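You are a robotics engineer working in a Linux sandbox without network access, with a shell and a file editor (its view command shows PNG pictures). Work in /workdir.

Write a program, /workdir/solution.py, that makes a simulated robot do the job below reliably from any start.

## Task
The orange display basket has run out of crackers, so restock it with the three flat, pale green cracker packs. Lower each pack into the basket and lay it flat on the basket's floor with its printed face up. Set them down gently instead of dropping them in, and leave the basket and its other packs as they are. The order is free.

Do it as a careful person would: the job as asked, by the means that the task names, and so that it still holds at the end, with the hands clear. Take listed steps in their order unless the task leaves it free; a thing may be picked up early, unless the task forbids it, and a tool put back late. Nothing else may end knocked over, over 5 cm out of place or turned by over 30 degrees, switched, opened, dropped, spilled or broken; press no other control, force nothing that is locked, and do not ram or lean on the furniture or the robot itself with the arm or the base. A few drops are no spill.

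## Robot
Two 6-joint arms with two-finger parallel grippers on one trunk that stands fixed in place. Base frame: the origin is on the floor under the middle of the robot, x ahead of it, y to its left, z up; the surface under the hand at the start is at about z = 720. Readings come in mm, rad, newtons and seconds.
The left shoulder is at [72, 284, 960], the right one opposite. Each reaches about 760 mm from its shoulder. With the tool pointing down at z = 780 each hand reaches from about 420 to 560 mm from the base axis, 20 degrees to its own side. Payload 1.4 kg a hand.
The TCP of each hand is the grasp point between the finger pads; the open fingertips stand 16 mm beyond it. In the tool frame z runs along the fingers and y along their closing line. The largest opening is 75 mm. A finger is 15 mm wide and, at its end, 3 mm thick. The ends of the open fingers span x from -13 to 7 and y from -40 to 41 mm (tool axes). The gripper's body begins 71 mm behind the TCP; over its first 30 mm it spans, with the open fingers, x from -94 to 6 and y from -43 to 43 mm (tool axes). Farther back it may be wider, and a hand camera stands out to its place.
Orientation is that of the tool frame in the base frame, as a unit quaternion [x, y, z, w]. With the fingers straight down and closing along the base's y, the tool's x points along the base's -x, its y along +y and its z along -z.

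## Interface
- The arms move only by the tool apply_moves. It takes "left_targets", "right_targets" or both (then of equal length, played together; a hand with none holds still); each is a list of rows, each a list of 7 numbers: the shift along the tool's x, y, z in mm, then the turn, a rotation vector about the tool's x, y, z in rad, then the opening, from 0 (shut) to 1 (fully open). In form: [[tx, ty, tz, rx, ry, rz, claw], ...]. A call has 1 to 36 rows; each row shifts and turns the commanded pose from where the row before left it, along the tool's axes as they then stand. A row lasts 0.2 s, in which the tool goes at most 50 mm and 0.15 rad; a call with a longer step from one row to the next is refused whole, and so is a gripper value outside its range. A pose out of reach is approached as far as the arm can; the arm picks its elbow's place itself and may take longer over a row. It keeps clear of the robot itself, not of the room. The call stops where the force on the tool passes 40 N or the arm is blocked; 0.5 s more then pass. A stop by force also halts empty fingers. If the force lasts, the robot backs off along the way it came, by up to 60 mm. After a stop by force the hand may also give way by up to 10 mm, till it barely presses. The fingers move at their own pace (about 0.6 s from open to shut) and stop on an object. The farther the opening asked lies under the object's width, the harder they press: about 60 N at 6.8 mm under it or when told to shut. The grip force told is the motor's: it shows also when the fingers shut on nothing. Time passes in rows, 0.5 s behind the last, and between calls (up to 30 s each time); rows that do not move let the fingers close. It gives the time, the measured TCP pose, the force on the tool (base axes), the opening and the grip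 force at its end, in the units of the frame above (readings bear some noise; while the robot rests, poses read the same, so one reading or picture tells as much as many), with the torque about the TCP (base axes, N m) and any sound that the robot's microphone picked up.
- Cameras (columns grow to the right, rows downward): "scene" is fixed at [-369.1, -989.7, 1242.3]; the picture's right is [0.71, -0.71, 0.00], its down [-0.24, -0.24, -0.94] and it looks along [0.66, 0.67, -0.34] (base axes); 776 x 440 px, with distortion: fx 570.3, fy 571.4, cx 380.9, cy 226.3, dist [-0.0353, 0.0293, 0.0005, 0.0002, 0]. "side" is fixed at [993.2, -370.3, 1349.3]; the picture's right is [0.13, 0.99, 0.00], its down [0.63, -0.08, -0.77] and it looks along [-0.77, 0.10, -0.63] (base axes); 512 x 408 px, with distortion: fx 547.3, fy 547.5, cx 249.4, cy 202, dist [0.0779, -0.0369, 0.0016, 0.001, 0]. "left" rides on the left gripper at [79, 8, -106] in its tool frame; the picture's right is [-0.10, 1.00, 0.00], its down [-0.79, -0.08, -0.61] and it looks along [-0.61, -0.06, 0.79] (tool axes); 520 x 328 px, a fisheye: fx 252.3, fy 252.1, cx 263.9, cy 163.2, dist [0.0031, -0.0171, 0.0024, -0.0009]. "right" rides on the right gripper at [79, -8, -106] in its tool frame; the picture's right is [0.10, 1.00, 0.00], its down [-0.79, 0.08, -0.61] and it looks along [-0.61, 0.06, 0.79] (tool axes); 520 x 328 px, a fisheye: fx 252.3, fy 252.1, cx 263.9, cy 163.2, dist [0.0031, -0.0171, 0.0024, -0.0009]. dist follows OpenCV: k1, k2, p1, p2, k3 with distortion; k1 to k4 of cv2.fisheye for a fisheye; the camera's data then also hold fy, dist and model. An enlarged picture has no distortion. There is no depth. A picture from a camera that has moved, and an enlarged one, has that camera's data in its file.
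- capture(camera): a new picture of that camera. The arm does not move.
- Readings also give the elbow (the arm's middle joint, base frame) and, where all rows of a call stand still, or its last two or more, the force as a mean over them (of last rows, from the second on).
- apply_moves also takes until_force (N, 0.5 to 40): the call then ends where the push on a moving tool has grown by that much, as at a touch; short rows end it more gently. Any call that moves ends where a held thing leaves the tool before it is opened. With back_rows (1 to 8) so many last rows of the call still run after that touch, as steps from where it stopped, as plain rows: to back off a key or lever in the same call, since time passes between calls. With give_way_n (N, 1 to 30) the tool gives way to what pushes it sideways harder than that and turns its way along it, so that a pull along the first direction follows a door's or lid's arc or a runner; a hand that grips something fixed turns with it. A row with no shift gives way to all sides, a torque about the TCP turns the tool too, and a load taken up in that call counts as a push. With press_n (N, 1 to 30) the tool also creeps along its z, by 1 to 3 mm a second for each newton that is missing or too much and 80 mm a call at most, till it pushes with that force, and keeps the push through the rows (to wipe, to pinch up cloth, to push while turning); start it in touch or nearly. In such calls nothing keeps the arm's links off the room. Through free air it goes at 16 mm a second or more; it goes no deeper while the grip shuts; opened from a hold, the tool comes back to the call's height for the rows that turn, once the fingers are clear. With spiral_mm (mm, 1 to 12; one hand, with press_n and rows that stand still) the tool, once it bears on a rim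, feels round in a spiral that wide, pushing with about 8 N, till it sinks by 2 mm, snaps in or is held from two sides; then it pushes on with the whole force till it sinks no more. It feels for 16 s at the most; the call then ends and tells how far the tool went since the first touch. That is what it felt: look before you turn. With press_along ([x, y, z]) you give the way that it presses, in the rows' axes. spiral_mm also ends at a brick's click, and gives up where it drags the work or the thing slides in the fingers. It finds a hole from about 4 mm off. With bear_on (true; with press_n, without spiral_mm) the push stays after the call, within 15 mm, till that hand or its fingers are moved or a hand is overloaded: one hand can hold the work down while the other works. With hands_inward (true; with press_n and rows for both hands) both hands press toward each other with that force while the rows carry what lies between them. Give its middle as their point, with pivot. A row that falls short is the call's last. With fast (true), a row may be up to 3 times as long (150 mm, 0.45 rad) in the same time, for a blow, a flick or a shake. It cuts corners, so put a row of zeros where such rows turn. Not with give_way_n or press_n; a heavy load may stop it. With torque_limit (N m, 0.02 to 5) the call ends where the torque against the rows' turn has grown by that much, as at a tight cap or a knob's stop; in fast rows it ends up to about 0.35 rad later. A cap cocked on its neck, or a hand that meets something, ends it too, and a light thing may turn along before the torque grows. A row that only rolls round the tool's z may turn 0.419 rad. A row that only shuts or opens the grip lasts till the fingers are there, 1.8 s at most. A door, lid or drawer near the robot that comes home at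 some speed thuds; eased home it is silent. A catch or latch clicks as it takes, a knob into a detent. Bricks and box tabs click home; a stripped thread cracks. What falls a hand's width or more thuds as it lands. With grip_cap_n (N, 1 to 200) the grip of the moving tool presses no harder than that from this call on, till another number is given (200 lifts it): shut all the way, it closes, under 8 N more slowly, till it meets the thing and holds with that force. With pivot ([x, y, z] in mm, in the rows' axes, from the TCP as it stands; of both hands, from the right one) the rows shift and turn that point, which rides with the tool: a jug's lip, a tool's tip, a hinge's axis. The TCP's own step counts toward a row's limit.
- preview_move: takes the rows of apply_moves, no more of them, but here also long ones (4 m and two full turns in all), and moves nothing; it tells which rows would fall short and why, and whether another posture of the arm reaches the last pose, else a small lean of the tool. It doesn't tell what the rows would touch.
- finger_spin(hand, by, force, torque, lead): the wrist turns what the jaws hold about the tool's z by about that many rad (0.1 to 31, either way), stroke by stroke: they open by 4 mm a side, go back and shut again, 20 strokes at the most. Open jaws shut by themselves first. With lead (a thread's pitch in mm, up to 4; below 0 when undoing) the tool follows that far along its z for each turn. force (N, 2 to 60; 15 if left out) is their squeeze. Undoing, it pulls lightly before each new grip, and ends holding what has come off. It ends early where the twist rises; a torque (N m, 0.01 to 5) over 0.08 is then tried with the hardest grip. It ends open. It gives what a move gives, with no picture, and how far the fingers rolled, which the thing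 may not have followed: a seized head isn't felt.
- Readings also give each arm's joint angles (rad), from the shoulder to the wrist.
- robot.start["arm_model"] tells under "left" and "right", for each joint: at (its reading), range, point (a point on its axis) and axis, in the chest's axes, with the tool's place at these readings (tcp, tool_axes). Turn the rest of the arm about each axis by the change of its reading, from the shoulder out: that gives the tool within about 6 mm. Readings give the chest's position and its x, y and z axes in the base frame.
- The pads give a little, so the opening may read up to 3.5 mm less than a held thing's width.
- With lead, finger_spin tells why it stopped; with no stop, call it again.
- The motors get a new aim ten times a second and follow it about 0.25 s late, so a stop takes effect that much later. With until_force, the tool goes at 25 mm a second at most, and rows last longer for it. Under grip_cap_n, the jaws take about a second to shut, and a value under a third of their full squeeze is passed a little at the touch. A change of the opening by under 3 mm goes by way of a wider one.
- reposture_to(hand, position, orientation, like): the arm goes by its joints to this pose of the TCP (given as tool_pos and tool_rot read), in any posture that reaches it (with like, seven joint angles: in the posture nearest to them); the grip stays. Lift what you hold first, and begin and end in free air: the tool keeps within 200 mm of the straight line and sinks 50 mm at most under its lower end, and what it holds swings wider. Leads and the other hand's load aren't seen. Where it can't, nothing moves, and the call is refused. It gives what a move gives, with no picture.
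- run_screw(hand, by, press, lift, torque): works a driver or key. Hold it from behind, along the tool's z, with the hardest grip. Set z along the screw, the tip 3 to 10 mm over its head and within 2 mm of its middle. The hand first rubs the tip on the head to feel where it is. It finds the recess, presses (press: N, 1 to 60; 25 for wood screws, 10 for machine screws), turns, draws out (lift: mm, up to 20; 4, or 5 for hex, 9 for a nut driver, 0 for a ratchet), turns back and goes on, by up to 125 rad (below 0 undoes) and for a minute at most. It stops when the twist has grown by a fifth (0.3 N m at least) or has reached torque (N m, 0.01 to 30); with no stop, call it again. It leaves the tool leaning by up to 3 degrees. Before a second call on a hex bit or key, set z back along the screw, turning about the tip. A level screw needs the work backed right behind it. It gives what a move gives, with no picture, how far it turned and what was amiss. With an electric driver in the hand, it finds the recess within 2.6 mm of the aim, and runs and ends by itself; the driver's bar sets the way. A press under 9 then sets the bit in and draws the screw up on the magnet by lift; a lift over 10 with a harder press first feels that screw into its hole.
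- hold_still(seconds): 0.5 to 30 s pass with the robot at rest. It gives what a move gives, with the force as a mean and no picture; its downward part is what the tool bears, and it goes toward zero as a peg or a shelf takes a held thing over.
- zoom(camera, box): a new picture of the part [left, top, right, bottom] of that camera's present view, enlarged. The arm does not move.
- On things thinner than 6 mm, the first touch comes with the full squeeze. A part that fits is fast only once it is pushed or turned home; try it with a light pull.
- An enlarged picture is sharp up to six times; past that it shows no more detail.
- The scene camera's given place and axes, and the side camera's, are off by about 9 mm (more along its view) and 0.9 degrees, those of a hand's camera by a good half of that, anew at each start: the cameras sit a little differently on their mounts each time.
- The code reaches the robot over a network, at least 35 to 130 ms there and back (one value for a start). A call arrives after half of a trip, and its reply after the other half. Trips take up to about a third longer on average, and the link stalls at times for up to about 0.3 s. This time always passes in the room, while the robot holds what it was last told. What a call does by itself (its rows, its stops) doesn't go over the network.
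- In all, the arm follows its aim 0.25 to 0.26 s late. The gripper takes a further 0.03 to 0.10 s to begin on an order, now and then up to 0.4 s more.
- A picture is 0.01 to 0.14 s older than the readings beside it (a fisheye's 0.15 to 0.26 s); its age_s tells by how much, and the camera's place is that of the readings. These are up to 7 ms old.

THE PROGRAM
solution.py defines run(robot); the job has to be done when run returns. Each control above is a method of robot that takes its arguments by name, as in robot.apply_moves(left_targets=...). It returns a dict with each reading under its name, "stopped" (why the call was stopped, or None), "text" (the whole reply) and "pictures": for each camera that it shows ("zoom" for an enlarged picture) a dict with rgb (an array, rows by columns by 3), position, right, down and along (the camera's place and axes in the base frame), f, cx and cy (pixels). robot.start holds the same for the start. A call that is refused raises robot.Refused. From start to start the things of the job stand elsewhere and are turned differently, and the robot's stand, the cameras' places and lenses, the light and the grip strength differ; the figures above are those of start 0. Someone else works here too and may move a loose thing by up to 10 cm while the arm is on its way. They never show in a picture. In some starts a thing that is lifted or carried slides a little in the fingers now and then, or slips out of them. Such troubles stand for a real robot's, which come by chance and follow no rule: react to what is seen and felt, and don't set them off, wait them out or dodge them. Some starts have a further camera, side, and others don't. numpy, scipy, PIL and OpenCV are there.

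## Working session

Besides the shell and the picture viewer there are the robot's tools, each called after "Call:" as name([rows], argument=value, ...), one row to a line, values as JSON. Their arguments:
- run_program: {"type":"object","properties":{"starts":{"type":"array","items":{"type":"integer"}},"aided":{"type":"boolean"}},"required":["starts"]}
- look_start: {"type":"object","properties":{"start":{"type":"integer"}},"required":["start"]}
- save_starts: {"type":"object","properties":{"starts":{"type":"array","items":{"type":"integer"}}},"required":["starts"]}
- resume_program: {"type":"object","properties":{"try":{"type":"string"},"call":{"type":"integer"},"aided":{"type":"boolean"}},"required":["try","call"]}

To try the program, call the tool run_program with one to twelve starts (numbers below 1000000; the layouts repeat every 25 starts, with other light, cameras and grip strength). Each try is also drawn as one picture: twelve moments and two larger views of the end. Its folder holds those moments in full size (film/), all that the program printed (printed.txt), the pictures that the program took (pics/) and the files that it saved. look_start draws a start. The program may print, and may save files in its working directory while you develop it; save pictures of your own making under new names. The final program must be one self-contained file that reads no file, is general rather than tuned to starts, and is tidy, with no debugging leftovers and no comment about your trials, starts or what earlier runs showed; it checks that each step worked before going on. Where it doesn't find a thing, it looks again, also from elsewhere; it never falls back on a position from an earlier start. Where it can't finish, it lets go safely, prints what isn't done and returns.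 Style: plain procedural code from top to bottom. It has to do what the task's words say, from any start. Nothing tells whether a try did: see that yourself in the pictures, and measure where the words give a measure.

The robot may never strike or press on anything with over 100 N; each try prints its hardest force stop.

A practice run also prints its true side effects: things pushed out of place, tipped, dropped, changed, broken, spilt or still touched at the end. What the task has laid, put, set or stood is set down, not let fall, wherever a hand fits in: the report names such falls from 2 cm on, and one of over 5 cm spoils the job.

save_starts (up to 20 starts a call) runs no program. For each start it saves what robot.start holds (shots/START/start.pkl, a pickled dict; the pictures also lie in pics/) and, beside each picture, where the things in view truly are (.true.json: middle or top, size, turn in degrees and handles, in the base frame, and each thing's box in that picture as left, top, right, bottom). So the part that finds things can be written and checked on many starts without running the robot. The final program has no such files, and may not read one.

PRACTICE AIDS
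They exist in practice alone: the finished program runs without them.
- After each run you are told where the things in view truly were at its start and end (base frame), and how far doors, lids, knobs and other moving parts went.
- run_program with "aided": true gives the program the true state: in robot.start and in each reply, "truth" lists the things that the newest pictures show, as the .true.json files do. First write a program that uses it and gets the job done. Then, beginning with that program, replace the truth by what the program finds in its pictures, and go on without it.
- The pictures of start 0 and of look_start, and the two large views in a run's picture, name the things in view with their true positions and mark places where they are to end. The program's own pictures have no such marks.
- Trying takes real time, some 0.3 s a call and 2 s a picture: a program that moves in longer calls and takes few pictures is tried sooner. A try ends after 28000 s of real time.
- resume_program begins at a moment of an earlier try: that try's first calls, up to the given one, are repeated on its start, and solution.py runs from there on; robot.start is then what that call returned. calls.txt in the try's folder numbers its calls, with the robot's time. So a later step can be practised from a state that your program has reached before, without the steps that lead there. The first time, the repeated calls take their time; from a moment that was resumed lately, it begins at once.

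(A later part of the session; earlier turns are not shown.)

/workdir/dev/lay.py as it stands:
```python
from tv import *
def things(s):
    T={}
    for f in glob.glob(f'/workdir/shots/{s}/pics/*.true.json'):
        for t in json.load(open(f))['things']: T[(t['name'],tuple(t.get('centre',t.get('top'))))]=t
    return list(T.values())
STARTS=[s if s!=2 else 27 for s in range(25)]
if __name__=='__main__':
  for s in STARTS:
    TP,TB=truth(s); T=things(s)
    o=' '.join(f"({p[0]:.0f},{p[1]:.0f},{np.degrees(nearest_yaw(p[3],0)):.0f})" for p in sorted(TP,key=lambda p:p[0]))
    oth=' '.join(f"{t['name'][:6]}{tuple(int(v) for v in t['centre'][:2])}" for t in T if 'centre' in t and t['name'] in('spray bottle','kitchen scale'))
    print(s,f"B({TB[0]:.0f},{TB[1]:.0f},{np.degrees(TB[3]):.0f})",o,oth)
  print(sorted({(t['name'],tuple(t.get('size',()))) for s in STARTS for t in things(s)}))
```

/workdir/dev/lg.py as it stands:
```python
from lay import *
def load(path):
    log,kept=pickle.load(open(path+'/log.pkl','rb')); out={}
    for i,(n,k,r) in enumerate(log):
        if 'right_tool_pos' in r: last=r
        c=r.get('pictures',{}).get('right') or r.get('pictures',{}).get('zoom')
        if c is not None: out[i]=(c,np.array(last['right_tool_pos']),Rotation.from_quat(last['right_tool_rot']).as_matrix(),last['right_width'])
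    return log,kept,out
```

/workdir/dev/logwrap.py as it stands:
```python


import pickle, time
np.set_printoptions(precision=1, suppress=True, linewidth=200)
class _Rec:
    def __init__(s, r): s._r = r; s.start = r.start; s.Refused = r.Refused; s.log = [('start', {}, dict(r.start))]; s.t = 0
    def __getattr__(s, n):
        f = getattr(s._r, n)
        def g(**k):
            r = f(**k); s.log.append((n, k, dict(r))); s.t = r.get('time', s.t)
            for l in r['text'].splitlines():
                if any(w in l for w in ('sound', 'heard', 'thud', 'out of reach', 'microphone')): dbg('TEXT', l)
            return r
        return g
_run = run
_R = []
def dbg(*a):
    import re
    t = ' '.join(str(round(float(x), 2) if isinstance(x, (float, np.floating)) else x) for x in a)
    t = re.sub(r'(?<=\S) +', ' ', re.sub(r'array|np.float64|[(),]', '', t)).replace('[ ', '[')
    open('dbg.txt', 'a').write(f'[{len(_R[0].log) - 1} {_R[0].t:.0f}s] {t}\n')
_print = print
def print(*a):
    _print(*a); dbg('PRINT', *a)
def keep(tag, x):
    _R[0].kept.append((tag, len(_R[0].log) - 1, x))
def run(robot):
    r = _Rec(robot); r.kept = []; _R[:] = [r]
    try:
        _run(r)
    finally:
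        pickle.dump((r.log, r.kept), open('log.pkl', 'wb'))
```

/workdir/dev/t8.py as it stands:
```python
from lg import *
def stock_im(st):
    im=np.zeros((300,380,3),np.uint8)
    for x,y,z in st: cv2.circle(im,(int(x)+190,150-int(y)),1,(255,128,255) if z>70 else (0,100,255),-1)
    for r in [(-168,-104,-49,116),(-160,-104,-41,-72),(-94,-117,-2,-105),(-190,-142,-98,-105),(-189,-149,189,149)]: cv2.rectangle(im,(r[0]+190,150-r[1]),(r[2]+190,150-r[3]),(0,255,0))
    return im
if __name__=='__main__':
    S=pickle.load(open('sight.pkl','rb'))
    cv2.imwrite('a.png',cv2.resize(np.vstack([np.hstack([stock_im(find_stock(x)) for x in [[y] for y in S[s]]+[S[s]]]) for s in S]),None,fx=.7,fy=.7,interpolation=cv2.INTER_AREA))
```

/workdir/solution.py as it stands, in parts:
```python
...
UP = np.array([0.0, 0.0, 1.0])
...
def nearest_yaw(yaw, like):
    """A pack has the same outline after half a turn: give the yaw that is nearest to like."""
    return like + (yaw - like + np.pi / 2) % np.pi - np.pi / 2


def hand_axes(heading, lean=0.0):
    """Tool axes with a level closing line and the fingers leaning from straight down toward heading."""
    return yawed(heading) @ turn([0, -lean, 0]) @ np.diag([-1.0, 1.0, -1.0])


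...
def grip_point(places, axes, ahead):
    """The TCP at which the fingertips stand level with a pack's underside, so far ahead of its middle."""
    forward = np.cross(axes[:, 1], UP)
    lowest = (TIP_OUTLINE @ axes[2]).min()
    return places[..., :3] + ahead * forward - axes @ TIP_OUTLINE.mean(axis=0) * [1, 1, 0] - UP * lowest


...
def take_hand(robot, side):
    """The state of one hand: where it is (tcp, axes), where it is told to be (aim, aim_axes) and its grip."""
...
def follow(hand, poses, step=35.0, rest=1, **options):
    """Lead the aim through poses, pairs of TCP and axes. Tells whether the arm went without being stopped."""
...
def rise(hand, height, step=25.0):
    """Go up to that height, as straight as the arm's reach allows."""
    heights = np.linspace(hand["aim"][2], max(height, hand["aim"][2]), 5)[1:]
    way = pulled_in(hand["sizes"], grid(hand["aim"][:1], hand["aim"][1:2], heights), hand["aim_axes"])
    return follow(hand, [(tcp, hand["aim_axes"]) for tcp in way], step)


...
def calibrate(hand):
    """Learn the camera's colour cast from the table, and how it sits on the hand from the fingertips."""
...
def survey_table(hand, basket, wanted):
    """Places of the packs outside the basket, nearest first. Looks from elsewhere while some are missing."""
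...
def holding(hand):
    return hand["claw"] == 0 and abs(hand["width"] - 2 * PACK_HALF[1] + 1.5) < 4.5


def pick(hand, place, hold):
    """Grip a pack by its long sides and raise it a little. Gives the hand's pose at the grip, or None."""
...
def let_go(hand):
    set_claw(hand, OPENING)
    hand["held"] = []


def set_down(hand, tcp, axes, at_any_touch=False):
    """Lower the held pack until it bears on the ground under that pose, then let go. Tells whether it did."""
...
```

Call:
run_program(starts=[0,11,14,21,23,4])

```text
start 0: the program ran to its end; ended at 367 s after 281 calls; force stops 0; side effects: none; picture: runs/011_start0/film.png
truly, at the start (base frame, mm): cracker pack middle [351.0, -384.0, 725.0], turned -97.0 degrees; orange display basket top [449.0, -70.0, 726.0], turned -90.0 degrees; cracker pack middle [446.0, -463.0, 725.0], turned 93.0 degrees; cracker pack middle [558.0, -369.0, 725.0], turned 169.0 degrees; tea biscuit pack middle [338.0, -22.0, 759.0], turned -90.0 degrees; sandwich biscuit pack middle [353.0, 33.0, 753.0], turned -92.0 degrees; tea biscuit pack middle [313.0, 74.0, 759.0], turned -90.0 degrees; sandwich biscuit pack middle [369.0, 28.0, 753.0], turned -91.0 degrees; tea biscuit pack middle [325.0, 74.0, 759.0], turned -90.0 degrees; tea biscuit pack middle [337.0, 74.0, 759.0], turned -90.0 degrees; sandwich biscuit pack middle [384.0, 42.0, 753.0], turned -92.0 degrees; sandwich biscuit pack middle [400.0, 40.0, 753.0], turned -91.0 degrees; sandwich biscuit pack middle [415.0, 42.0, 753.0], turned -91.0 degrees; sandwich biscuit pack middle [431.0, 38.0, 753.0], turned -91.0 degrees; display basket middle [455.0, -70.0, 802.0], turned -90.0 degrees; sandwich biscuit pack middle [447.0,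 38.0, 753.0], turned -91.0 degrees
truly, at the end (base frame, mm): cracker pack middle [499.0, -196.0, 742.0], turned -178.0 degrees; orange display basket top [449.0, -70.0, 726.0], turned -90.0 degrees; cracker pack middle [494.0, -197.0, 731.0], turned -180.0 degrees; cracker pack middle [520.0, -117.0, 731.0], turned -179.0 degrees; crisp bag middle [367.0, 358.0, 741.0], turned 3.0 degrees; crisp bag middle [405.0, 209.0, 741.0], turned -89.0 degrees; tea biscuit pack middle [314.0, 74.0, 759.0], turned -90.0 degrees; tea biscuit pack middle [325.0, 74.0, 759.0], turned -90.0 degrees; tea biscuit pack middle [337.0, 74.0, 759.0], turned -90.0 degrees; sandwich biscuit pack middle [384.0, 42.0, 753.0], turned -92.0 degrees; sandwich biscuit pack middle [353.0, 33.0, 753.0], turned -92.0 degrees; sandwich biscuit pack middle [400.0, 40.0, 753.0], turned -91.0 degrees; sandwich biscuit pack middle [369.0, 28.0, 753.0], turned -91.0 degrees; sandwich biscuit pack middle [415.0, 42.0, 753.0], turned -91.0 degrees; sandwich biscuit pack middle [431.0, 38.0, 753.0], turned -91.0 degrees; sandwich biscuit pack middle [447.0, 38.0, 753.0], turned -91.0 degrees
truly, parts that move: spray bottle trigger turns from 0 (shut) to 20 (open) degrees: -0 at the start, -0 to -0 on the way, -0 at the end; kitchen scale tare button slides from 0 (shut) to 2 (open) mm: -0 at the start, -0 to -0 on the way, -0 at the end
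All three cracker packs lie on the basket's floor.

start 11: the program ran to its end; ended at 305 s after 238 calls; force stops 0; side effects: none; picture: runs/011_start11/film.png
truly, at the start (base frame, mm): cracker pack middle [449.0, -371.0, 725.0], turned -159.0 degrees; orange display basket top [549.0, -70.0, 726.0], turned -90.0 degrees; cracker pack middle [560.0, -390.0, 725.0], turned -90.0 degrees; cracker pack middle [659.0, -377.0, 725.0], turned -114.0 degrees; tea biscuit pack middle [438.0, -21.0, 759.0], turned -90.0 degrees; tea biscuit pack middle [413.0, 74.0, 759.0], turned -90.0 degrees; tea biscuit pack middle [425.0, 74.0, 759.0], turned -90.0 degrees; tea biscuit pack middle [437.0, 74.0, 759.0], turned -90.0 degrees; sandwich biscuit pack middle [453.0, 33.0, 753.0], turned -92.0 degrees; sandwich biscuit pack middle [469.0, 28.0, 753.0], turned -91.0 degrees; sandwich biscuit pack middle [484.0, 42.0, 753.0], turned -92.0 degrees; sandwich biscuit pack middle [500.0, 40.0, 753.0], turned -91.0 degrees; sandwich biscuit pack middle [515.0, 42.0, 753.0], turned -91.0 degrees; sandwich biscuit pack middle [531.0, 38.0, 753.0], turned -91.0 degrees; sandwich biscuit pack middle [547.0, 38.0, 753.0], turned -91.0 degrees; display basket middle [555.0, -70.0, 802.0], turned -90.0 degrees
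truly, at the end (base frame, mm): cracker pack middle [602.0, -176.0, 731.0], turned -178.0 degrees; orange display basket top [549.0, -70.0, 726.0], turned -90.0 degrees; cracker pack middle [475.0, -183.0, 731.0], turned -179.0 degrees; cracker pack middle [514.0, -92.0, 731.0], turned -90.0 degrees; crisp bag middle [467.0, 358.0, 741.0], turned 3.0 degrees; crisp bag middle [505.0, 209.0, 741.0], turned -89.0 degrees; tea biscuit pack middle [413.0, 74.0, 759.0], turned -90.0 degrees; tea biscuit pack middle [425.0, 74.0, 759.0], turned -90.0 degrees; tea biscuit pack middle [437.0, 74.0, 759.0], turned -90.0 degrees; sandwich biscuit pack middle [452.0, 33.0, 753.0], turned -92.0 degrees; sandwich biscuit pack middle [484.0, 42.0, 753.0], turned -92.0 degrees; sandwich biscuit pack middle [468.0, 28.0, 753.0], turned -92.0 degrees; sandwich biscuit pack middle [499.0, 40.0, 753.0], turned -92.0 degrees; sandwich biscuit pack middle [515.0, 42.0, 753.0], turned -92.0 degrees; tea biscuit pack middle [437.0, -21.0, 759.0], turned -90.0 degrees; sandwich biscuit pack middle [530.0, 38.0, 753.0], turned -91.0 degrees
truly, parts that move: basket lid turns from 0 (shut) to 180 (open) degrees: 180 at the start, 180 to 180 on the way, 180 at the end; spray bottle trigger turns from 0 (shut) to 20 (open) degrees: -0 at the start, -0 to -0 on the way, -0 at the end; kitchen scale tare button slides from 0 (shut) to 2 (open) mm: -0 at the start, -0 to -0 on the way, -0 at the end
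All three cracker packs lie on the basket's floor.

start 14: the program ran to its end; ended at 362 s after 287 calls; force stops 0; side effects: cracker tipped; cracker on the floor; cracker was dropped, not set down; picture: runs/011_start14/film.png
truly, at the start (base frame, mm): cracker pack middle [455.0, -516.0, 725.0], turned 111.0 degrees; orange display basket top [535.0, -78.0, 726.0], turned 177.0 degrees; cracker pack middle [440.0, -369.0, 725.0], turned 30.0 degrees; cracker pack middle [708.0, -364.0, 725.0], turned 108.0 degrees; display basket middle [535.0, -84.0, 802.0], turned 177.0 degrees; crisp bag middle [455.0, 209.0, 741.0], turned -89.0 degrees; tea biscuit pack middle [589.0, 31.0, 759.0], turned 177.0 degrees; sandwich biscuit pack middle [637.0, -2.0, 753.0], turned 176.0 degrees; sandwich biscuit pack middle [644.0, -65.0, 753.0], turned 176.0 degrees; sandwich biscuit pack middle [643.0, -80.0, 753.0], turned 176.0 degrees; sandwich biscuit pack middle [642.0, 13.0, 753.0], turned 176.0 degrees; sandwich biscuit pack middle [647.0, -34.0, 753.0], turned 176.0 degrees; sandwich biscuit pack middle [649.0, -49.0, 753.0], turned 176.0 degrees; sandwich biscuit pack middle [650.0, -18.0, 753.0], turned 176.0 degrees; sandwich biscuit pack middle [646.0, -96.0, 753.0], turned 176.0 degrees; sandwich biscuit pack middle [643.0, -127.0, 753.0], turned 176.0 degrees
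truly, at the end (base frame, mm): cracker pack middle [498.0, -37.0, 731.0], turned -98.0 degrees; orange display basket top [535.0, -79.0, 726.0], turned 178.0 degrees; cracker pack middle [349.0, -653.0, 5.0], turned 0.0 degrees; cracker pack middle [500.0, -142.0, 731.0], turned 178.0 degrees; crisp bag middle [417.0, 358.0, 741.0], turned 3.0 degrees; crisp bag middle [455.0, 209.0, 741.0], turned -89.0 degrees
truly, parts that move: basket lid turns from 0 (shut) to 180 (open) degrees: 180 at the start, 180 to 180 on the way, 180 at the end; spray bottle trigger turns from 0 (shut) to 20 (open) degrees: -0 at the start, -0 to -0 on the way, -0 at the end; kitchen scale tare button slides from 0 (shut) to 2 (open) mm: -0 at the start, -0 to -0 on the way, -0 at the end
The arm didn't get to its aim: stopped in row 7 (right hand): the held thing left the tool; the commanded pose is now the measured one
The arm didn't get to its aim: stopped in row 9 (right hand): the held thing left the tool; the commanded pose is now the measured one
Not done: 1 of the packs can't be found.

start 21: the program ran to its end; ended at 277 s after 224 calls; force stops 0; side effects: none; picture: runs/011_start21/film.png
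truly, at the start (base frame, mm): cracker pack middle [453.0, -512.0, 725.0], turned 101.0 degrees; orange display basket top [529.0, -111.0, 726.0], turned 6.0 degrees; cracker pack middle [602.0, -383.0, 725.0], turned -144.0 degrees; cracker pack middle [622.0, -496.0, 725.0], turned -170.0 degrees; sandwich biscuit pack middle [409.0, -17.0, 753.0], turned 5.0 degrees; sandwich biscuit pack middle [413.0, -32.0, 753.0], turned 5.0 degrees; sandwich biscuit pack middle [413.0, -48.0, 753.0], turned 5.0 degrees; sandwich biscuit pack middle [413.0, -64.0, 753.0], turned 5.0 degrees; sandwich biscuit pack middle [415.0, -79.0, 753.0], turned 5.0 degrees; sandwich biscuit pack middle [414.0, -95.0, 753.0], turned 5.0 degrees; sandwich biscuit pack middle [416.0, -110.0, 753.0], turned 5.0 degrees; sandwich biscuit pack middle [422.0, -126.0, 753.0], turned 5.0 degrees; sandwich biscuit pack middle [423.0, -141.0, 753.0], turned 5.0 degrees; sandwich biscuit pack middle [421.0, -157.0, 753.0], turned 5.0 degrees; sandwich biscuit pack middle [425.0, -172.0, 753.0], turned 5.0 degrees; tea biscuit pack middle [400.0, -262.0, 759.0], turned 6.0 degrees
truly, at the end (base frame, mm): cracker pack middle [551.0, -164.0, 731.0], turned -84.0 degrees; orange display basket top [529.0, -111.0, 726.0], turned 6.0 degrees; cracker pack middle [638.0, -139.0, 731.0], turned -174.0 degrees; cracker pack middle [550.0, -54.0, 731.0], turned -174.0 degrees; tea biscuit pack middle [401.0, -262.0, 759.0], turned 6.0 degrees; tea biscuit pack middle [399.0, -250.0, 759.0], turned 6.0 degrees; crisp bag middle [467.0, 358.0, 741.0], turned 3.0 degrees; tea biscuit pack middle [398.0, -238.0, 759.0], turned 6.0 degrees; sandwich biscuit pack middle [437.0, -218.0, 753.0], turned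 5.0 degrees; crisp bag middle [505.0, 209.0, 741.0], turned -89.0 degrees; sandwich biscuit pack middle [440.0, -202.0, 753.0], turned 5.0 degrees; tea biscuit pack middle [493.0, -227.0, 759.0], turned 6.0 degrees; sandwich biscuit pack middle [425.0, -188.0, 753.0], turned 5.0 degrees; sandwich biscuit pack middle [425.0, -172.0, 753.0], turned 5.0 degrees; sandwich biscuit pack middle [421.0, -157.0, 753.0], turned 5.0 degrees; sandwich biscuit pack middle [423.0, -141.0, 753.0], turned 5.0 degrees
truly, parts that move: spray bottle trigger turns from 0 (shut) to 20 (open) degrees: -0 at the start, -0 to -0 on the way, -0 at the end; kitchen scale tare button slides from 0 (shut) to 2 (open) mm: -0 at the start, -0 to -0 on the way, -0 at the end
All three cracker packs lie on the basket's floor.

start 23: the program ran to its end; ended at 370 s after 230 calls; force stops 0; side effects: none; picture: runs/011_start23/film.png
truly, at the start (base frame, mm): cracker pack middle [407.0, -477.0, 725.0], turned -112.0 degrees; orange display basket top [474.0, -111.0, 726.0], turned 2.0 degrees; cracker pack middle [516.0, -487.0, 725.0], turned 70.0 degrees; cracker pack middle [707.0, -399.0, 725.0], turned 93.0 degrees; sandwich biscuit pack middle [362.0, -55.0, 753.0], turned 0.0 degrees; sandwich biscuit pack middle [364.0, -39.0, 753.0], turned 0.0 degrees; sandwich biscuit pack middle [365.0, -24.0, 753.0], turned 0.0 degrees; sandwich biscuit pack middle [362.0, -8.0, 753.0], turned 0.0 degrees; sandwich biscuit pack middle [363.0, -70.0, 753.0], turned 0.0 degrees; sandwich biscuit pack middle [361.0, -86.0, 753.0], turned 1.0 degrees; sandwich biscuit pack middle [362.0, -102.0, 753.0], turned 1.0 degrees; sandwich biscuit pack middle [366.0,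 -117.0, 753.0], turned 1.0 degrees; sandwich biscuit pack middle [367.0, -133.0, 753.0], turned 1.0 degrees; sandwich biscuit pack middle [364.0, -149.0, 753.0], turned 1.0 degrees; sandwich biscuit pack middle [366.0, -164.0, 753.0], turned 1.0 degrees; sandwich biscuit pack middle [365.0, -180.0, 753.0], turned 0.0 degrees
truly, at the end (base frame, mm): cracker pack middle [495.0, -82.0, 731.0], turned -88.0 degrees; orange display basket top [474.0, -111.0, 726.0], turned 2.0 degrees; cracker pack middle [594.0, -97.0, 731.0], turned 2.0 degrees; cracker pack middle [707.0, -399.0, 725.0], turned 93.0 degrees; tea biscuit pack middle [335.0, -251.0, 759.0], turned 2.0 degrees; crisp bag middle [417.0, 358.0, 741.0], turned 3.0 degrees; tea biscuit pack middle [334.0, -240.0, 759.0], turned 2.0 degrees; tea biscuit pack middle [334.0, -228.0, 759.0], turned 2.0 degrees; crisp bag middle [455.0, 209.0, 741.0], turned -89.0 degrees; sandwich biscuit pack middle [375.0, -211.0, 753.0], turned 0.0 degrees; tea biscuit pack middle [430.0, -224.0, 759.0], turned 2.0 degrees; sandwich biscuit pack middle [379.0, -195.0, 753.0], turned 1.0 degrees; sandwich biscuit pack middle [365.0, -180.0, 753.0], turned 0.0 degrees; sandwich biscuit pack middle [366.0, -164.0, 753.0], turned 1.0 degrees; sandwich biscuit pack middle [364.0, -149.0, 753.0], turned 1.0 degrees; sandwich biscuit pack middle [367.0, -133.0, 753.0], turned 1.0 degrees
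truly, parts that move: spray bottle trigger turns from 0 (shut) to 20 (open) degrees: -0 at the start, -0 to -0 on the way, -0 at the end; kitchen scale tare button slides from 0 (shut) to 2 (open) mm: -0 at the start, -0 to -0 on the way, -0 at the end
The arm didn't get to its aim: it is out of reach
Not done: not all packs could be laid in the basket.

start 4: the program ran to its end; ended at 449 s after 281 calls; force stops 0; side effects: none; picture: runs/011_start4/film.png
truly, at the start (base frame, mm): cracker pack middle [450.0, -456.0, 725.0], turned -1.0 degrees; orange display basket top [521.0, -103.0, 726.0], turned 171.0 degrees; cracker pack middle [560.0, -390.0, 725.0], turned -90.0 degrees; cracker pack middle [659.0, -407.0, 725.0], turned -10.0 degrees; display basket middle [520.0, -108.0, 802.0], turned 171.0 degrees; tea biscuit pack middle [585.0, 1.0, 759.0], turned 171.0 degrees; crisp bag middle [505.0, 209.0, 741.0], turned -89.0 degrees; sandwich biscuit pack middle [630.0, -37.0, 753.0], turned 170.0 degrees; sandwich biscuit pack middle [637.0, -22.0, 753.0], turned 170.0 degrees; sandwich biscuit pack middle [631.0, -100.0, 753.0], turned 170.0 degrees; sandwich biscuit pack middle [637.0, -70.0, 753.0], turned 170.0 degrees; sandwich biscuit pack middle [628.0, -116.0, 753.0], turned 170.0 degrees; sandwich biscuit pack middle [641.0, -54.0, 753.0], turned 170.0 degrees; sandwich biscuit pack middle [637.0, -85.0, 753.0], turned 170.0 degrees; sandwich biscuit pack middle [629.0, -132.0, 753.0], turned 170.0 degrees; sandwich biscuit pack middle [628.0, -147.0, 753.0], turned 170.0 degrees
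truly, at the end (base frame, mm): cracker pack middle [503.0, -80.0, 731.0], turned 81.0 degrees; orange display basket top [521.0, -103.0, 726.0], turned 172.0 degrees; cracker pack middle [424.0, -17.0, 731.0], turned 80.0 degrees; cracker pack middle [659.0, -407.0, 725.0], turned -10.0 degrees; crisp bag middle [467.0, 358.0, 741.0], turned 3.0 degrees; crisp bag middle [505.0, 209.0, 741.0], turned -89.0 degrees; sandwich biscuit pack middle [613.0, -224.0, 753.0], turned 170.0 degrees; display basket middle [520.0, -108.0, 802.0], turned 172.0 degrees; basket lid middle [61.0, -496.0, 605.0], turned to 180.0 degrees (shut 0.0, open 180.0); sandwich biscuit pack middle [612.0, -208.0, 753.0], turned 170.0 degrees
truly, parts that move: basket lid turns from 0 (shut) to 180 (open) degrees: 180 at the start, 180 to 180 on the way, 180 at the end; spray bottle trigger turns from 0 (shut) to 20 (open) degrees: -0 at the start, -0 to -0 on the way, -0 at the end; kitchen scale tare button slides from 0 (shut) to 2 (open) mm: -0 at the start, -0 to -0 on the way, -0 at the end
The arm didn't get to its aim: it is out of reach
Not done: not all packs could be laid in the basket.
```

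```bash
cd /workdir; echo ==14; grep -v '    td\|    up\|sink\|sight\|inside\|table\|home' runs/011_start14/dbg.txt | cut -c1-150 | tail -32; echo ==23; grep -v '    td\|    up\|sight\|inside\|table' runs/011_start23/dbg.txt | cut -c1-150 | tail -9; echo ==4; grep -v '    td\|    up\|sight\|inside\|table' runs/011_start4/dbg.txt | cut -c1-150 | tail -9; grep -h -B2 'PRINT The arm' runs/011_start{4,23}/dbg.txt | cut -c1-250
```

```text
==14
[72 94s] basket [531.5 -72.5 720. 3.2] laid [32.1 -40.7 4.9 1.5]
[74 99s] step {'pack': [437.9 -367.7 720. 0.6] 'slot': [413.4 -6.9 726. 7.9 0.5 -20. 16.5]} [117.5 -66.9 6. ]
[90 124s] basket [531.7 -72.3 720. 3.2] laid [35. -44.3 5.3 1.5]
[92 129s] step {'pack': [434.2 -462. 720. 0.6] 'slot': [421. -134.1 726. 4.7 0. -20. 19.2]} [111.3 60.8 6. ]
[113 147s]   down True [-0.4 -1.5 -4.3] [-2. -0.7 -0.5]
[114 148s]   grip 66.7
[118 151s]   hold 66.7 [-0.6 -0.2 -2.4] [-0.6] [1.4 0.4] 0.64
[119 153s] PRINT The arm didn't get to its aim: stopped in row 7 right hand: the held thing left the tool; the commanded pose is now the measured one
[127 170s] basket [531.1 -71.8 720. 3.2] laid [34.5 -43. 5.5 1.5]
[129 175s] step {'pack': [423. -463.8 720. 0.6] 'slot': [420.5 -133.9 726. 4.7 0. -20. 18.9]} [111.3 60.8 6. ]
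[150 193s]   down True [2.2 -2. -3.5] [-0.4 -2. -0.5]
[151 194s]   grip 66.6
[155 197s]   hold 66.5 [2.5 -0.1 -6.3] [-0.3] [0.7 0.9] 0.64
[156 199s] TEXT heard: thud thud
[156 199s] PRINT The arm didn't get to its aim: stopped in row 9 right hand: the held thing left the tool; the commanded pose is now the measured one
[164 216s] basket [531.3 -72.3 720. 3.2] laid [34.5 -43.4 5.4 1.5]
[174 232s] step {'pack': [707.1 -352.9 720. 1.9] 'slide': -0.08164681225249651 0.65 -10 [-135. -90. 0.]} False
[192 250s]     slide [683.2 -377.5 751.7] [7.1 4.8 1.6] [10.9 -0.8 -0.4]
[193 252s]     slide [660. -393.2 751.4] [6.4 4.1 1.3] [9.4 -0.8 -0.6]
[194 253s]     slide [638.7 -408.7 751.3] [7.6 3.6 1.2] [7.6 -0.4 -0.6]
[195 254s]     slide [617.3 -424.5 751.3] [8.7 2.8 1.2] [7.8 -1.0 0.1]
[196 255s]     slide [595.3 -440.1 751.2] [9.2 2.2 1.1] [6.2 0.5 -0.8]
[197 256s]     slide [571.8 -455.4 751.1] [8.2 1.9 1. ] [5.3 -1.2 -1.1]
[213 277s] step {'pack': [594.8 -456.9 720. -1.2] 'slot': [504. -143.4 726. 6.3 0.5 20. 20.7]} [28.2 70.8 6. ]
[238 299s]   down True [-1.2 -0.3 -3.3] [-0.7 -0.1 0.6]
[239 300s]   grip 66.7
[244 304s]   hold 66.7 [-1.2 -1.2 -3.4] [0.6] [1. 0.3] 0.62
[247 310s]   basket [12.1 -3. 0.6] [-0.4] [-1. -0.5] [38.5 26.3 66.4]
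[249 311s]   hold 66.7 [0.1 -0.1 -4.6] [1.] [1.2 -0. ] 0.76
[263 324s]   floor True [2.1 1.4 2.1]
[275 343s] basket [531.8 -72.6 720. 3.2] laid [25.2 64.7 5. 0. 32. -41. 5. 1.4]
[287 362s] PRINT Not done: 1 of the packs can't be found.
==23
[211 329s]     sink [-8.4 -0.2 101.4] [-11.2 -13.8 -11.6]
[212 331s]     BLOCKED [670.3 -403.2 819. ] [-19.8 -11.8 -44.9]
[215 336s] step {'pack': [719.5 -409.9 720. 1.6] 'slide': -0.16530074035144013 0.65 -25 [-180. -60. 0.]} False
[217 342s]     BLOCKED [673.5 -401.2 885.6] [-17. -11.1 -18.2]
[220 347s] step {'pack': [715. -409.9 720. 1.6] 'slide': -0.16628719560146754 0.65 -18 [-180. 15. 0.]} False
[222 353s]     BLOCKED [676. -404.8 892.7] [-13.8 -13.8 -11.5]
[225 358s] step {'pack': [718.9 -411.7 720. 1.6] 'slide': -0.1681174581383136 0.65 -25 [-180. -60. 0.]} False
[227 364s]     BLOCKED [676.1 -404. 890.5] [-13.7 -11.4 -13.8]
[230 370s] PRINT Not done: not all packs could be laid in the basket.
==4
[261 407s] step {'pack': [649.9 -410. 720. 3. ] 'slide': -0.18435902246964284 0.55 0 [-180. 0. 0.]} False
[263 412s]     BLOCKED [641.2 -408.3 888.4] [-14.6 -17.2 -20.2]
[266 417s] step {'pack': [650.5 -410.8 720. 3. ] 'slide': -0.18546097438234072 0.55 0 [-180. 0. 0.]} False
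[268 423s]     BLOCKED [640.8 -409.7 887.5] [-15.4 -17.4 -20.8]
[271 428s] step {'pack': [650.3 -410. 720. 3. ] 'slide': -0.18426051198688823 0.55 0 [-180. 0. 0.]} False
[273 434s]     BLOCKED [640.6 -407.6 887.6] [-14.6 -16.3 -19.9]
[276 439s] step {'pack': [649.5 -410.1 720. 3. ] 'slide': -0.1846519402743597 0.55 0 [-180. 0. 0.]} False
[278 444s]     BLOCKED [642.1 -408.4 887.7] [-14.4 -16.7 -20.7]
[281 449s] PRINT Not done: not all packs could be laid in the basket.
[191 263s]   floor True [2.8 2.8 2.4]
[192 265s] TEXT right hand out of reach approached as far as the arm can: row 1 row 1: the arm can't take that pose from this posture; short by 0.0 mm and 0.07 rad
[192 265s] PRINT The arm didn't get to its aim: it is out of reach
--
[124 143s]   floor True [2.3 1.3 4.8]
[125 145s] TEXT right hand out of reach approached as far as the arm can: row 1 row 1: the arm can't take that pose from this posture; short by 0.0 mm and 0.07 rad
[125 145s] PRINT The arm didn't get to its aim: it is out of reach
```

```bash
cd /workdir; grep 'inside\|step\|floor\|laid' runs/011_start0/dbg.txt | cut -c1-220; grep -h 'hold' runs/011_start{0,11,21,23,4}/dbg.txt | awk '{printf "%s | ", $7}'
```

```text
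[15 25s]   inside []
[15 25s] basket [452.1 -74.5 720. 4.7] laid []
[17 31s] step {'pack': [443.6 -478.1 720. -1.6] 'slot': [495.8 -193.9 726. 6.2 0.2 0. 16.9]} [117.5 48.7 6. ]
[64 81s]   floor True [1.8 0.2 -0.1]
[75 100s]   inside []
[75 100s] basket [452.1 -74.2 720. 4.7] laid []
[85 117s] step {'pack': [340.4 -395.4 720. 1.4] 'slot': [523.8 -108.1 726. 6.2 0.2 -20. 18.7]} [30.9 73. 6. ]
[103 146s]   inside []
[103 146s] basket [451.4 -73.8 720. 4.7] laid []
[113 163s] step {'pack': [441.7 -423. 720. 1.4] 'slot': [495. -193.2 726. 6.2 0.2 0. 16.7]} [117.5 48.7 6. ]
[161 213s]   floor True [3.6 0.2 9.9]
[171 230s]   inside [[126. 99.5] 1.54 0.5]
[171 230s] basket [451.9 -74.2 720. 4.7] laid [126. 99.5 5.8 1.5]
[181 248s] step {'pack': [565.4 -376.6 720. 2.9] 'slide': 1.3494125895069686 0.65 -10 [-30. -60. 0.]} False
[220 296s] step {'pack': [526.3 -432.8 720. -0.2] 'slot': [523.2 -114.3 726. 6.2 0.5 0. 24.3]} [37.1 73. 6. ]
[268 343s]   floor True [1.9 0.6 2.5]
[279 362s]   inside [[45.9 76.1] 1.57 0.61 [126.4 99.1] 1.52 0.47 [43.5 72.3] 1.62 0.64 [132. 47.3] 1.55 0.76 [52. 75.9] 1.56 0.73]
[279 362s] basket [452.7 -74.2 720. 4.7] laid [132. 47.3 6.4 1.6 52. 75.9 4.6 1.6 126.4 99.1 5.9 1.5]
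[281 367s] PRINT All three cracker packs lie on the basket's floor.
-2.6] | -4.3] | -2. | -4.7] | -4. | -4.4] | -1.5] | -4.2] | -2. | -3.4] | -3.7] | -5.6] | -2. | -3.2] | -1.9] | -2.7] | -2.4] | -4.1] | -1.7] | -4.1] | -3.7] | -5.1] | -2.9] | -4.5] | -4.8] | -3.5] | 
```

```bash
cd /workdir/dev; cat e5.py t9.py; cat ../runs/009_start14/printed.txt | cut -c1-160; cat ../runs/009_start21/printed.txt | cut -c1-160; python3 - <<'E'
from lg import *
log,kept,P=load('../runs/011_start14')
for i in [*range(113,121),*range(150,158)]:
    n,k,r=log[i]
    if n=='apply_moves': print(i,len(k['right_targets']),r['time'],r['right_tool_pos'],r['right_width'],r['right_grasp_force'])
E
```

```text
def run(robot):
    global GRIP_FORCE
    hand = take_hand(robot, "right")
    calibrate(hand)
    B = [t for t in robot.start['truth'] if t['name'] == 'orange display basket'][0]
    basket = np.array([*B['top'][:2], 720, np.radians(B['yaw'])])
    for force in (16, 35, 60, 8, 16, 35, 60, 8):
        GRIP_FORCE = force
        packs = survey_table(hand, basket, 3)
        pack = min(packs, key=lambda p: np.hypot(p[0] - 400, p[1] + 480))
        pack[3] = nearest_yaw(pack[3], -0.4)
        dbg('FORCE', force)
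        if pick(hand, pack, 0.15, 0):
            p0 = hand['aim'].copy(); ax = hand['aim_axes']; g = hand['tcp'] * [1, 1, 0] + UP * 737
            check_hold(hand, 0.15, 0)
            for k in range(2):
                if follow(hand, [(p0 + [0, 0, 40], ax), (p0 + [0, -60, 40], ax), (p0 + [20, 0, 60], ax), (p0 + [0, -60, 40], ax), (p0 + [0, 0, 40], ax), (p0 - [0, 0, 20], ax)], step=20):
                    check_hold(hand, 0.15, 0)
                else: break
            if holding(hand):
                touch_down(hand, g, ax); set_claw(hand, OPENING); lift_off(hand)
        set_claw(hand, OPENING); hand['held'] = []
from t8 import *
def held_trace(path,a,b):
    log,kept,P=load(path)
    for i in range(a,b):
        n,k,r=log[i]
        if 'right_tool_pos' not in r: continue
        p=np.array(r['right_tool_pos']); R=Rotation.from_quat(r['right_tool_rot']).as_matrix()
        C=[t for t in r['truth'] if t['name']=='cracker pack']
        c=min(C,key=lambda t:np.linalg.norm(p-t['centre']))
        print(i,r['time'],len(k['right_targets']),p,(c['centre']-p)@R,c['centre'],c['tilt'],r['right_width'],r['right_grasp_force'],r['right_force'])
if __name__=='__main__':
    held_trace('../runs/008_start14',35,50); print(); held_trace('../runs/008_start21',119,126); print(); held_trace('../runs/008_start21',36,47)
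    log,kept,P=load('../runs/008_start0'); cv2.imwrite('s0.png',stock_im([x for t,i,x in kept if t=='stock'][0]))
The arm didn't get to its aim: stopped in row 5 (right hand): the held thing left the tool; the commanded pose is now the measured one
The arm didn't get to its aim: stopped in row 9 (right hand): the held thing left the tool; the commanded pose is now the measured one
The arm didn't get to its aim: stopped in row 8 (right hand): the held thing left the tool; the commanded pose is now the measured one
114 2 148.4 [413.3, -471.8, 735.8] 66.7 42.2
115 4 149.8 [416.0, -473.0, 740.0] 66.7 42.0
116 1 150.6 [414.7, -472.5, 742.8] 66.7 42.0
117 1 151.4 [414.8, -472.5, 750.4] 66.7 42.3
119 9 153.4 [415.9, -471.8, 873.1] 18.9 0.0
120 2 154.8 [414.4, -472.0, 872.3] 74.7 0.0
151 2 194.0 [401.2, -477.1, 735.4] 66.6 42.7
152 4 195.4 [410.8, -480.8, 742.0] 66.6 41.4
153 1 196.2 [404.9, -478.5, 742.9] 66.5 42.1
154 1 196.9 [401.0, -476.8, 748.8] 66.5 41.7
156 9 199.4 [403.2, -477.2, 909.7] 18.7 0.0
157 2 200.7 [402.7, -476.8, 909.3] 74.6 0.0
```

```bash
cd /workdir/dev; cat > t13.py <<'E'
from lg import *
import sys
for run in sys.argv[1:]:
    log,kept,P=load('../runs/'+run); print('==',run); o=''; cap=None; last=None
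    for i,(n,k,r) in enumerate(log):
        if n!='apply_moves': continue
        cap=k.get('grip_cap_n',cap); rows=k.get('right_targets')
        if rows and rows[0][6]==0:
            p=np.array(r['right_tool_pos']); R=Rotation.from_quat(r['right_tool_rot']).as_matrix()
            C=[t for t in r['truth'] if t['name']=='cracker pack']
            if not C: continue
            c=min(C,key=lambda t:np.linalg.norm(p-t['centre'])); d=(c['centre']-p)@R
            if not o: o=f'cap{cap} t{r["time"]:.0f} '; d0=d; t0=r['time']
            else: o+=f"| {r['time']-t0:.0f}s h{c['centre'][2]-725:.0f} {d[0]-d0[0]:.0f},{d[2]-d0[2]:.0f} t{c['tilt']:.0f} "+('LOST' if r['stopped'] else '')
        elif o: print(o); o=''
E
python3 t13.py 009_start14 009_start21 009_start9
```

```text
== 009_start14
cap16 t27 | 1s h9 -0,0 t1 | 2s h5 1,1 t0 | 3s h13 0,1 t0 | 4s h45 1,1 t1 | 10s h41 -0,0 t1 | 16s h35 1,7 t1 | 16s h24 2,7 t1 | 17s h24 1,7 t1 | 18s h23 1,6 t1 | 19s h19 1,7 t1 | 20s h17 1,6 t1 | 20s h13 1,7 t1 | 21s h11 1,7 t1 | 22s h7 1,7 t1 | 23s h4 0,6 t1 | 23s h1 1,7 t1 | 24s h1 1,6 t1 | 25s h1 1,6 t1 | 26s h1 0,6 t1 
cap35 t85 | 1s h6 0,1 t1 | 2s h7 0,1 t2 | 3s h9 -0,1 t2 | 4s h16 0,0 t2 | 5s h52 -0,1 t2 | 11s h48 -1,-0 t0 | 16s h47 -1,1 t0 | 17s h42 -1,0 t0 | 18s h40 -1,0 t0 | 19s h36 -1,1 t0 | 20s h34 -1,-0 t0 | 20s h30 -0,0 t0 | 21s h27 -2,1 t0 | 22s h23 -1,1 t0 | 23s h20 -1,0 t0 | 24s h17 -1,-0 t0 | 24s h13 -2,1 t0 | 25s h9 -2,0 t0 | 26s h4 -1,0 t1 | 26s h1 -1,0 t1 | 27s h1 -2,-0 t0 | 28s h1 -1,-1 t0 | 29s h0 -1,0 t0 
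cap60 t147 | 2s h2 2,1 t1 | 2s h4 1,1 t2 | 3s h10 0,1 t2 | 4s h16 1,1 t2 | 6s h52 1,0 t2 | 11s h47 0,0 t0 | 17s h47 -0,1 t0 | 18s h40 -1,0 t1 | 18s h38 -0,0 t0 | 19s h36 -1,0 t0 | 20s h34 -0,0 t0 | 21s h30 0,0 t0 | 21s h26 0,0 t0 | 22s h22 0,0 t0 | 23s h19 -0,-0 t0 | 24s h14 -1,0 t1 | 24s h10 0,-0 t1 | 25s h6 -0,0 t1 | 26s h2 -0,1 t1 | 27s h1 -0,-0 t1 | 28s h1 -0,-0 t0 | 28s h1 -0,-1 t0 | 29s h1 -0,-1 t0 
cap8 t209 | 1s h5 1,1 t0 | 2s h5 1,1 t0 | 3s h12 1,1 t0 | 5s h0 10,46 t0 LOST
cap16 t241 | 1s h4 -0,1 t1 | 2s h4 0,1 t2 | 3s h11 -0,1 t2 | 5s h45 -0,1 t2 | 7s h0 57,91 t0 LOST
cap60 t292 | 1s h4 -0,1 t0 | 2s h5 -0,1 t1 | 3s h12 -0,1 t1 | 4s h46 0,1 t1 | 10s h40 -2,1 t0 | 16s h40 -2,1 t0 | 16s h34 -1,0 t0 | 17s h33 -2,0 t0 | 18s h30 -2,0 t0 | 19s h27 -2,1 t0 | 20s h23 -2,0 t0 | 20s h20 -2,0 t0 | 21s h16 -2,1 t0 | 22s h13 -2,-0 t0 | 23s h8 -2,1 t0 | 23s h5 -2,1 t0 | 24s h2 -2,1 t0 | 25s h1 -1,-0 t0 | 26s h1 -2,-1 t0 | 26s h1 -2,-1 t0 | 27s h1 -2,-1 t0 
cap8 t352 | 1s h6 0,1 t1 | 2s h6 1,1 t0 | 3s h9 1,6 t2 | 4s h42 2,5 t2 | 7s h0 69,89 t0 LOST
== 009_start21
cap16 t27 | 1s h8 -1,0 t1 | 2s h4 -0,1 t0 | 3s h12 0,1 t0 | 5s h46 -1,0 t0 | 10s h41 -1,-0 t1 | 16s h40 -1,1 t1 | 17s h32 -1,-0 t1 | 18s h32 -1,-0 t1 | 18s h30 -1,-0 t1 | 19s h28 -1,-0 t2 | 20s h24 -1,1 t2 | 21s h21 -1,0 t2 | 22s h18 -1,0 t2 | 22s h14 -0,0 t2 | 23s h9 -0,0 t1 | 24s h4 -1,0 t1 | 25s h1 -1,1 t1 | 26s h1 -1,-0 t1 | 27s h1 -1,-0 t1 | 27s h1 -1,-0 t0 
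cap35 t88 | 1s h5 0,-0 t1 | 2s h6 -0,0 t1 | 3s h9 1,1 t2 | 4s h17 1,1 t2 | 6s h53 1,0 t2 | 11s h49 -2,0 t0 | 17s h48 -2,0 t0 | 18s h40 -1,1 t1 | 18s h40 -1,0 t0 | 19s h37 -1,0 t0 | 20s h34 -1,0 t0 | 21s h31 -1,0 t0 | 22s h28 -1,0 t0 | 23s h23 -1,0 t0 | 24s h21 -1,0 t0 | 24s h17 -2,-0 t0 | 25s h14 -1,-0 t0 | 26s h9 -1,-0 t0 | 27s h6 -1,-1 t0 | 28s h1 -1,-0 t1 | 28s h1 -0,-1 t0 | 29s h1 0,-1 t0 | 30s h1 -1,-1 t0 
cap60 t152 | 1s h9 -0,1 t0 | 2s h7 -0,2 t1 | 3s h11 0,2 t2 | 5s h45 -0,2 t2 | 10s h41 -0,1 t1 | 16s h41 -0,1 t1 | 17s h30 -0,2 t1 | 18s h30 -0,1 t0 | 18s h30 -0,1 t1 | 19s h27 -1,1 t1 | 20s h24 0,1 t1 | 21s h19 0,1 t1 | 22s h16 -0,2 t1 | 23s h12 0,1 t1 | 23s h8 -0,1 t1 | 24s h4 0,1 t0 | 25s h1 0,1 t0 | 26s h1 0,1 t0 | 27s h1 -0,0 t0 | 27s h0 0,1 t0 
cap8 t214 | 2s h3 0,1 t1 | 2s h6 0,0 t1 | 3s h11 0,0 t2 | 5s h45 -0,1 t2 | 10s h40 -0,0 t0 | 16s h34 1,6 t1 | 17s h27 1,6 t1 | 18s h26 1,6 t1 | 19s h22 1,6 t1 | 20s h21 1,6 t1 | 20s h18 2,6 t1 | 21s h13 1,6 t1 | 22s h10 1,6 t1 | 23s h6 1,6 t1 | 24s h2 2,6 t1 | 24s h1 1,5 t0 | 25s h1 2,5 t0 | 26s h0 1,5 t0 | 27s h0 1,5 t0 
cap16 t274 | 1s h6 -0,-0 t0 | 2s h6 0,0 t0 | 3s h14 0,0 t0 | 5s h46 0,1 t1 | 10s h41 0,0 t1 | 16s h37 0,3 t1 | 17s h30 0,4 t1 | 18s h29 1,3 t1 | 18s h27 0,3 t2 | 19s h24 0,3 t2 | 20s h20 1,3 t2 | 21s h17 -0,3 t2 | 22s h13 0,3 t2 | 22s h10 0,4 t2 | 23s h7 1,3 t2 | 24s h3 0,3 t1 | 25s h1 0,3 t1 | 26s h1 0,2 t0 | 27s h1 0,2 t0 | 27s h0 0,3 t0 
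cap35 t338 | 2s h3 0,1 t1 | 2s h7 -0,1 t2 | 3s h9 2,1 t3 | 4s h17 2,1 t2 | 6s h50 2,1 t2 | 11s h49 0,0 t1 | 17s h49 -1,0 t1 | 18s h44 -0,1 t1 | 19s h40 -0,1 t1 | 19s h39 -0,-0 t1 | 20s h35 -0,1 t1 | 21s h31 -0,0 t1 | 22s h27 0,1 t1 | 23s h24 -1,0 t1 | 24s h20 -0,0 t1 | 24s h16 -1,1 t1 | 25s h13 0,-0 t1 | 26s h9 0,0 t1 | 27s h6 -0,0 t1 | 28s h2 0,1 t1 | 28s h1 -0,0 t1 | 29s h1 -0,-0 t1 | 30s h1 -0,-0 t1 | 31s h1 -0,-1 t1 
cap60 t404 | 2s h4 -0,1 t1 | 2s h5 0,1 t1 | 3s h10 -0,1 t2 | 5s h45 -0,1 t2 | 10s h41 0,1 t0 | 16s h41 -1,0 t0 | 17s h32 -0,0 t1 | 18s h31 -0,1 t0 | 19s h30 -0,0 t0 | 20s h26 -1,0 t0 | 20s h23 -1,0 t0 | 21s h19 -0,0 t0 | 22s h15 -1,1 t0 | 23s h12 -0,1 t0 | 24s h10 -0,0 t0 | 24s h6 -0,-0 t0 | 25s h3 0,0 t0 | 26s h0 -0,0 t0 | 27s h0 -0,0 t0 | 28s h0 -0,0 t0 | 28s h0 0,-0 t0 
cap8 t468 | 1s h6 -0,0 t0 | 2s h6 1,1 t1 | 3s h11 1,1 t1 | 5s h45 0,1 t1 | 10s h41 -0,0 t1 | 16s h40 0,0 t0 | 17s h33 -1,0 t0 | 18s h32 -1,-0 t0 | 18s h31 -1,-0 t1 | 19s h27 -1,-0 t0 | 20s h23 -1,-0 t0 | 21s h19 -0,0 t0 | 22s h16 -0,0 t1 | 22s h12 -1,-0 t0 | 23s h8 -0,0 t0 | 24s h5 -0,0 t0 | 25s h2 0,-0 t1 | 26s h1 0,-1 t0 | 26s h1 -0,-1 t0 | 27s h1 0,-1 t0 
== 009_start9
cap35 t41 | 2s h6 1,1 t1 | 2s h7 0,1 t2 | 3s h11 1,1 t2 | 5s h46 -0,1 t2 | 10s h40 1,1 t1 | 16s h39 0,2 t1 | 17s h32 0,1 t2 | 18s h31 -0,1 t2 | 19s h29 -0,1 t2 | 20s h27 -1,1 t1 | 20s h23 -1,1 t1 | 21s h20 -1,1 t1 | 22s h15 -0,1 t2 | 23s h12 -0,1 t2 | 24s h7 -1,2 t2 | 24s h3 -1,2 t2 | 25s h2 -1,1 t2 | 26s h1 -1,1 t2 | 27s h1 -1,1 t1 | 28s h1 -1,1 t1 
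cap60 t100 | 2s h4 0,1 t1 | 2s h9 0,1 t2 | 3s h11 1,1 t2 | 5s h45 0,1 t2 | 10s h40 0,1 t1 | 16s h40 0,0 t1 | 17s h30 1,1 t2 | 18s h30 0,1 t1 | 19s h29 0,1 t1 | 20s h26 -1,1 t1 | 20s h22 -0,1 t1 | 21s h20 -0,1 t1 | 22s h16 0,1 t1 | 23s h12 -0,1 t1 | 24s h9 0,0 t1 | 24s h4 0,1 t1 | 25s h2 -0,1 t1 | 26s h1 -0,0 t1 | 27s h1 0,-0 t1 | 28s h1 -0,-0 t1 
cap8 t159 | 2s h7 0,1 t0 | 2s h7 0,2 t1 | 3s h11 1,2 t1 | 5s h45 1,1 t2 | 10s h40 1,0 t1 | 16s h40 1,1 t1 | 17s h32 2,1 t1 | 18s h30 1,1 t1 | 19s h29 1,1 t1 | 20s h26 1,1 t1 | 20s h23 1,1 t1 | 21s h18 1,1 t1 | 22s h15 1,1 t1 | 23s h11 1,1 t1 | 24s h8 1,0 t1 | 24s h4 1,1 t1 | 25s h1 1,1 t1 | 26s h1 1,0 t1 | 27s h1 1,-0 t1 | 28s h1 1,-1 t0 
cap16 t218 | 1s h8 -0,0 t1 | 2s h5 -0,1 t1 | 3s h12 0,2 t1 | 5s h44 0,2 t1 | 10s h40 0,1 t2 | 16s h40 1,0 t2 | 17s h33 1,0 t2 | 18s h31 0,1 t2 | 19s h29 -0,1 t2 | 20s h26 0,1 t2 | 20s h22 1,1 t2 | 21s h20 -0,0 t2 | 22s h15 1,1 t2 | 23s h13 0,0 t2 | 24s h9 0,0 t2 | 24s h4 0,1 t2 | 25s h2 -0,0 t1 | 26s h1 -0,1 t1 | 27s h1 -0,-0 t1 | 28s h1 -0,-0 t1 
cap35 t278 | 2s h5 -1,1 t1 | 2s h6 -1,1 t1 | 3s h8 -0,2 t2 | 4s h17 -1,1 t2 | 6s h51 -0,2 t2 | 11s h46 0,1 t1 | 17s h45 0,2 t1 | 18s h36 1,2 t1 | 19s h35 0,2 t1 | 20s h33 0,2 t1 | 20s h31 0,2 t1 | 21s h29 -0,2 t1 | 22s h24 0,3 t1 | 23s h20 -0,2 t1 | 24s h17 -0,2 t1 | 24s h14 -0,2 t1 | 25s h10 -0,2 t1 | 26s h7 -0,2 t1 | 27s h2 -0,3 t1 | 28s h1 -0,2 t1 | 28s h1 -0,2 t1 | 29s h1 -0,1 t1 | 30s h1 -0,1 t1 
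cap60 t339 | 1s h5 -0,0 t1 | 2s h7 -0,1 t2 | 3s h11 0,1 t2 | 5s h44 1,1 t2 | 10s h39 0,1 t1 | 16s h39 0,1 t1 | 17s h31 0,1 t2 | 18s h31 0,1 t1 | 19s h28 0,1 t1 | 19s h26 -1,0 t1 | 20s h22 -1,1 t1 | 21s h19 -0,1 t1 | 22s h14 0,1 t1 | 23s h11 -1,1 t1 | 24s h8 -0,1 t1 | 24s h5 -0,1 t1 | 25s h2 -0,-0 t1 | 26s h1 -1,0 t1 | 27s h1 -1,0 t1 | 28s h1 -1,-0 t1 
cap8 t400 | 2s h4 0,1 t2 | 2s h9 0,1 t2 | 3s h12 1,2 t2 | 5s h44 1,1 t3 | 10s h40 1,0 t1 | 16s h39 1,1 t1 | 17s h32 1,0 t2 | 18s h31 1,0 t1 | 19s h28 1,1 t1 | 20s h25 1,1 t1 | 20s h21 1,1 t1 | 21s h18 1,1 t1 | 22s h16 1,0 t1 | 23s h12 1,0 t1 | 24s h8 0,1 t1 | 24s h3 1,1 t1 | 25s h1 1,1 t1 | 26s h1 1,-0 t1 | 27s h1 1,-0 t1 | 28s h1 1,-1 t1 
```

```bash
cd /workdir; for s in 0 11 14 21 23 4; do echo -n "$s: "; grep "step.*slot\| grip \|PRINT The" runs/011_start$s/dbg.txt | sed -E "s/.*'slot': \[[^ ]+ [^ ]+ [^ ]+ [^ ]+ ([^ ]+) ([^ ]+).*/| l\1 a\2/; s/.*grip.*/G/; s/.*left the tool.*/LOST/; s/.*PRINT.*//" | tr '\n' ' '; echo; done
cat > dev/e7.py <<'E'

def run(robot):
    global GRIP_FORCE
    hand = take_hand(robot, "right")
    calibrate(hand)
    basket = np.array([520., -78, 720, 0])
    for force, lean, ahead in [(45, 0, -20), (200, 0, -20), (45, 0, 0), (200, 0, 0), (45, 0.3, -20), (200, 0.3, -20), (45, 0.3, 0), (200, 0.3, 0), (45, 0.3, 20), (200, .5, 0)] * 2:
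        GRIP_FORCE = force
        packs = survey_table(hand, basket, 3)
        pack = min(packs, key=lambda p: np.hypot(p[0] - 450, p[1] + 500))
        pack[3] = nearest_yaw(pack[3], -0.4)
        src = pick(hand, pack, (lean, ahead))
        if src:
            keep('hold', (force, lean, ahead))
            ax = hand_axes(-0.5, lean); g = grip_point(np.array([470., -500, 720]), ax, ahead); p0 = g + UP * 25
            rise(hand, 765)
            for k in range(3):
                if not follow(hand, [(p0 + [0, 0, 30], ax), (p0 + [0, -40, 30], ax), (p0 + [0, 0, 60], ax), (p0 + [0, -40, 30], ax), (p0 + [0, 0, 30], ax), (p0, ax)], step=20): break
            if holding(hand):
                set_down(hand, g, ax, True)
        let_go(hand)
E
cat src/p[1-5]*.py dev/e7.py dev/logwrap.py | sed 's/^    _print(\*a); dbg/    dbg/' > solution.py
```

```text
0: | l0.2 a0. G | l0.2 a-20. | l0.2 a0. G | l0.5 a0. G 
11: | l0.1 a-20. G | l0.5 a-20. G | l0.4 a0. G 
14: | l0.3 a-20. G | l0.5 a-20. | l0. a-20. G LOST | l0. a-20. G LOST | l0.5 a20. G 
21: | l0.4 a-20. G | l0.2 a20. G | l0.2 a-20. G 
23: | l0.2 a0. G | l0.3 a-20. G  
4: | l0.3 a0. G | l0.5 a0. | l0.3 a-20. | l0.3 a-20. G  
```

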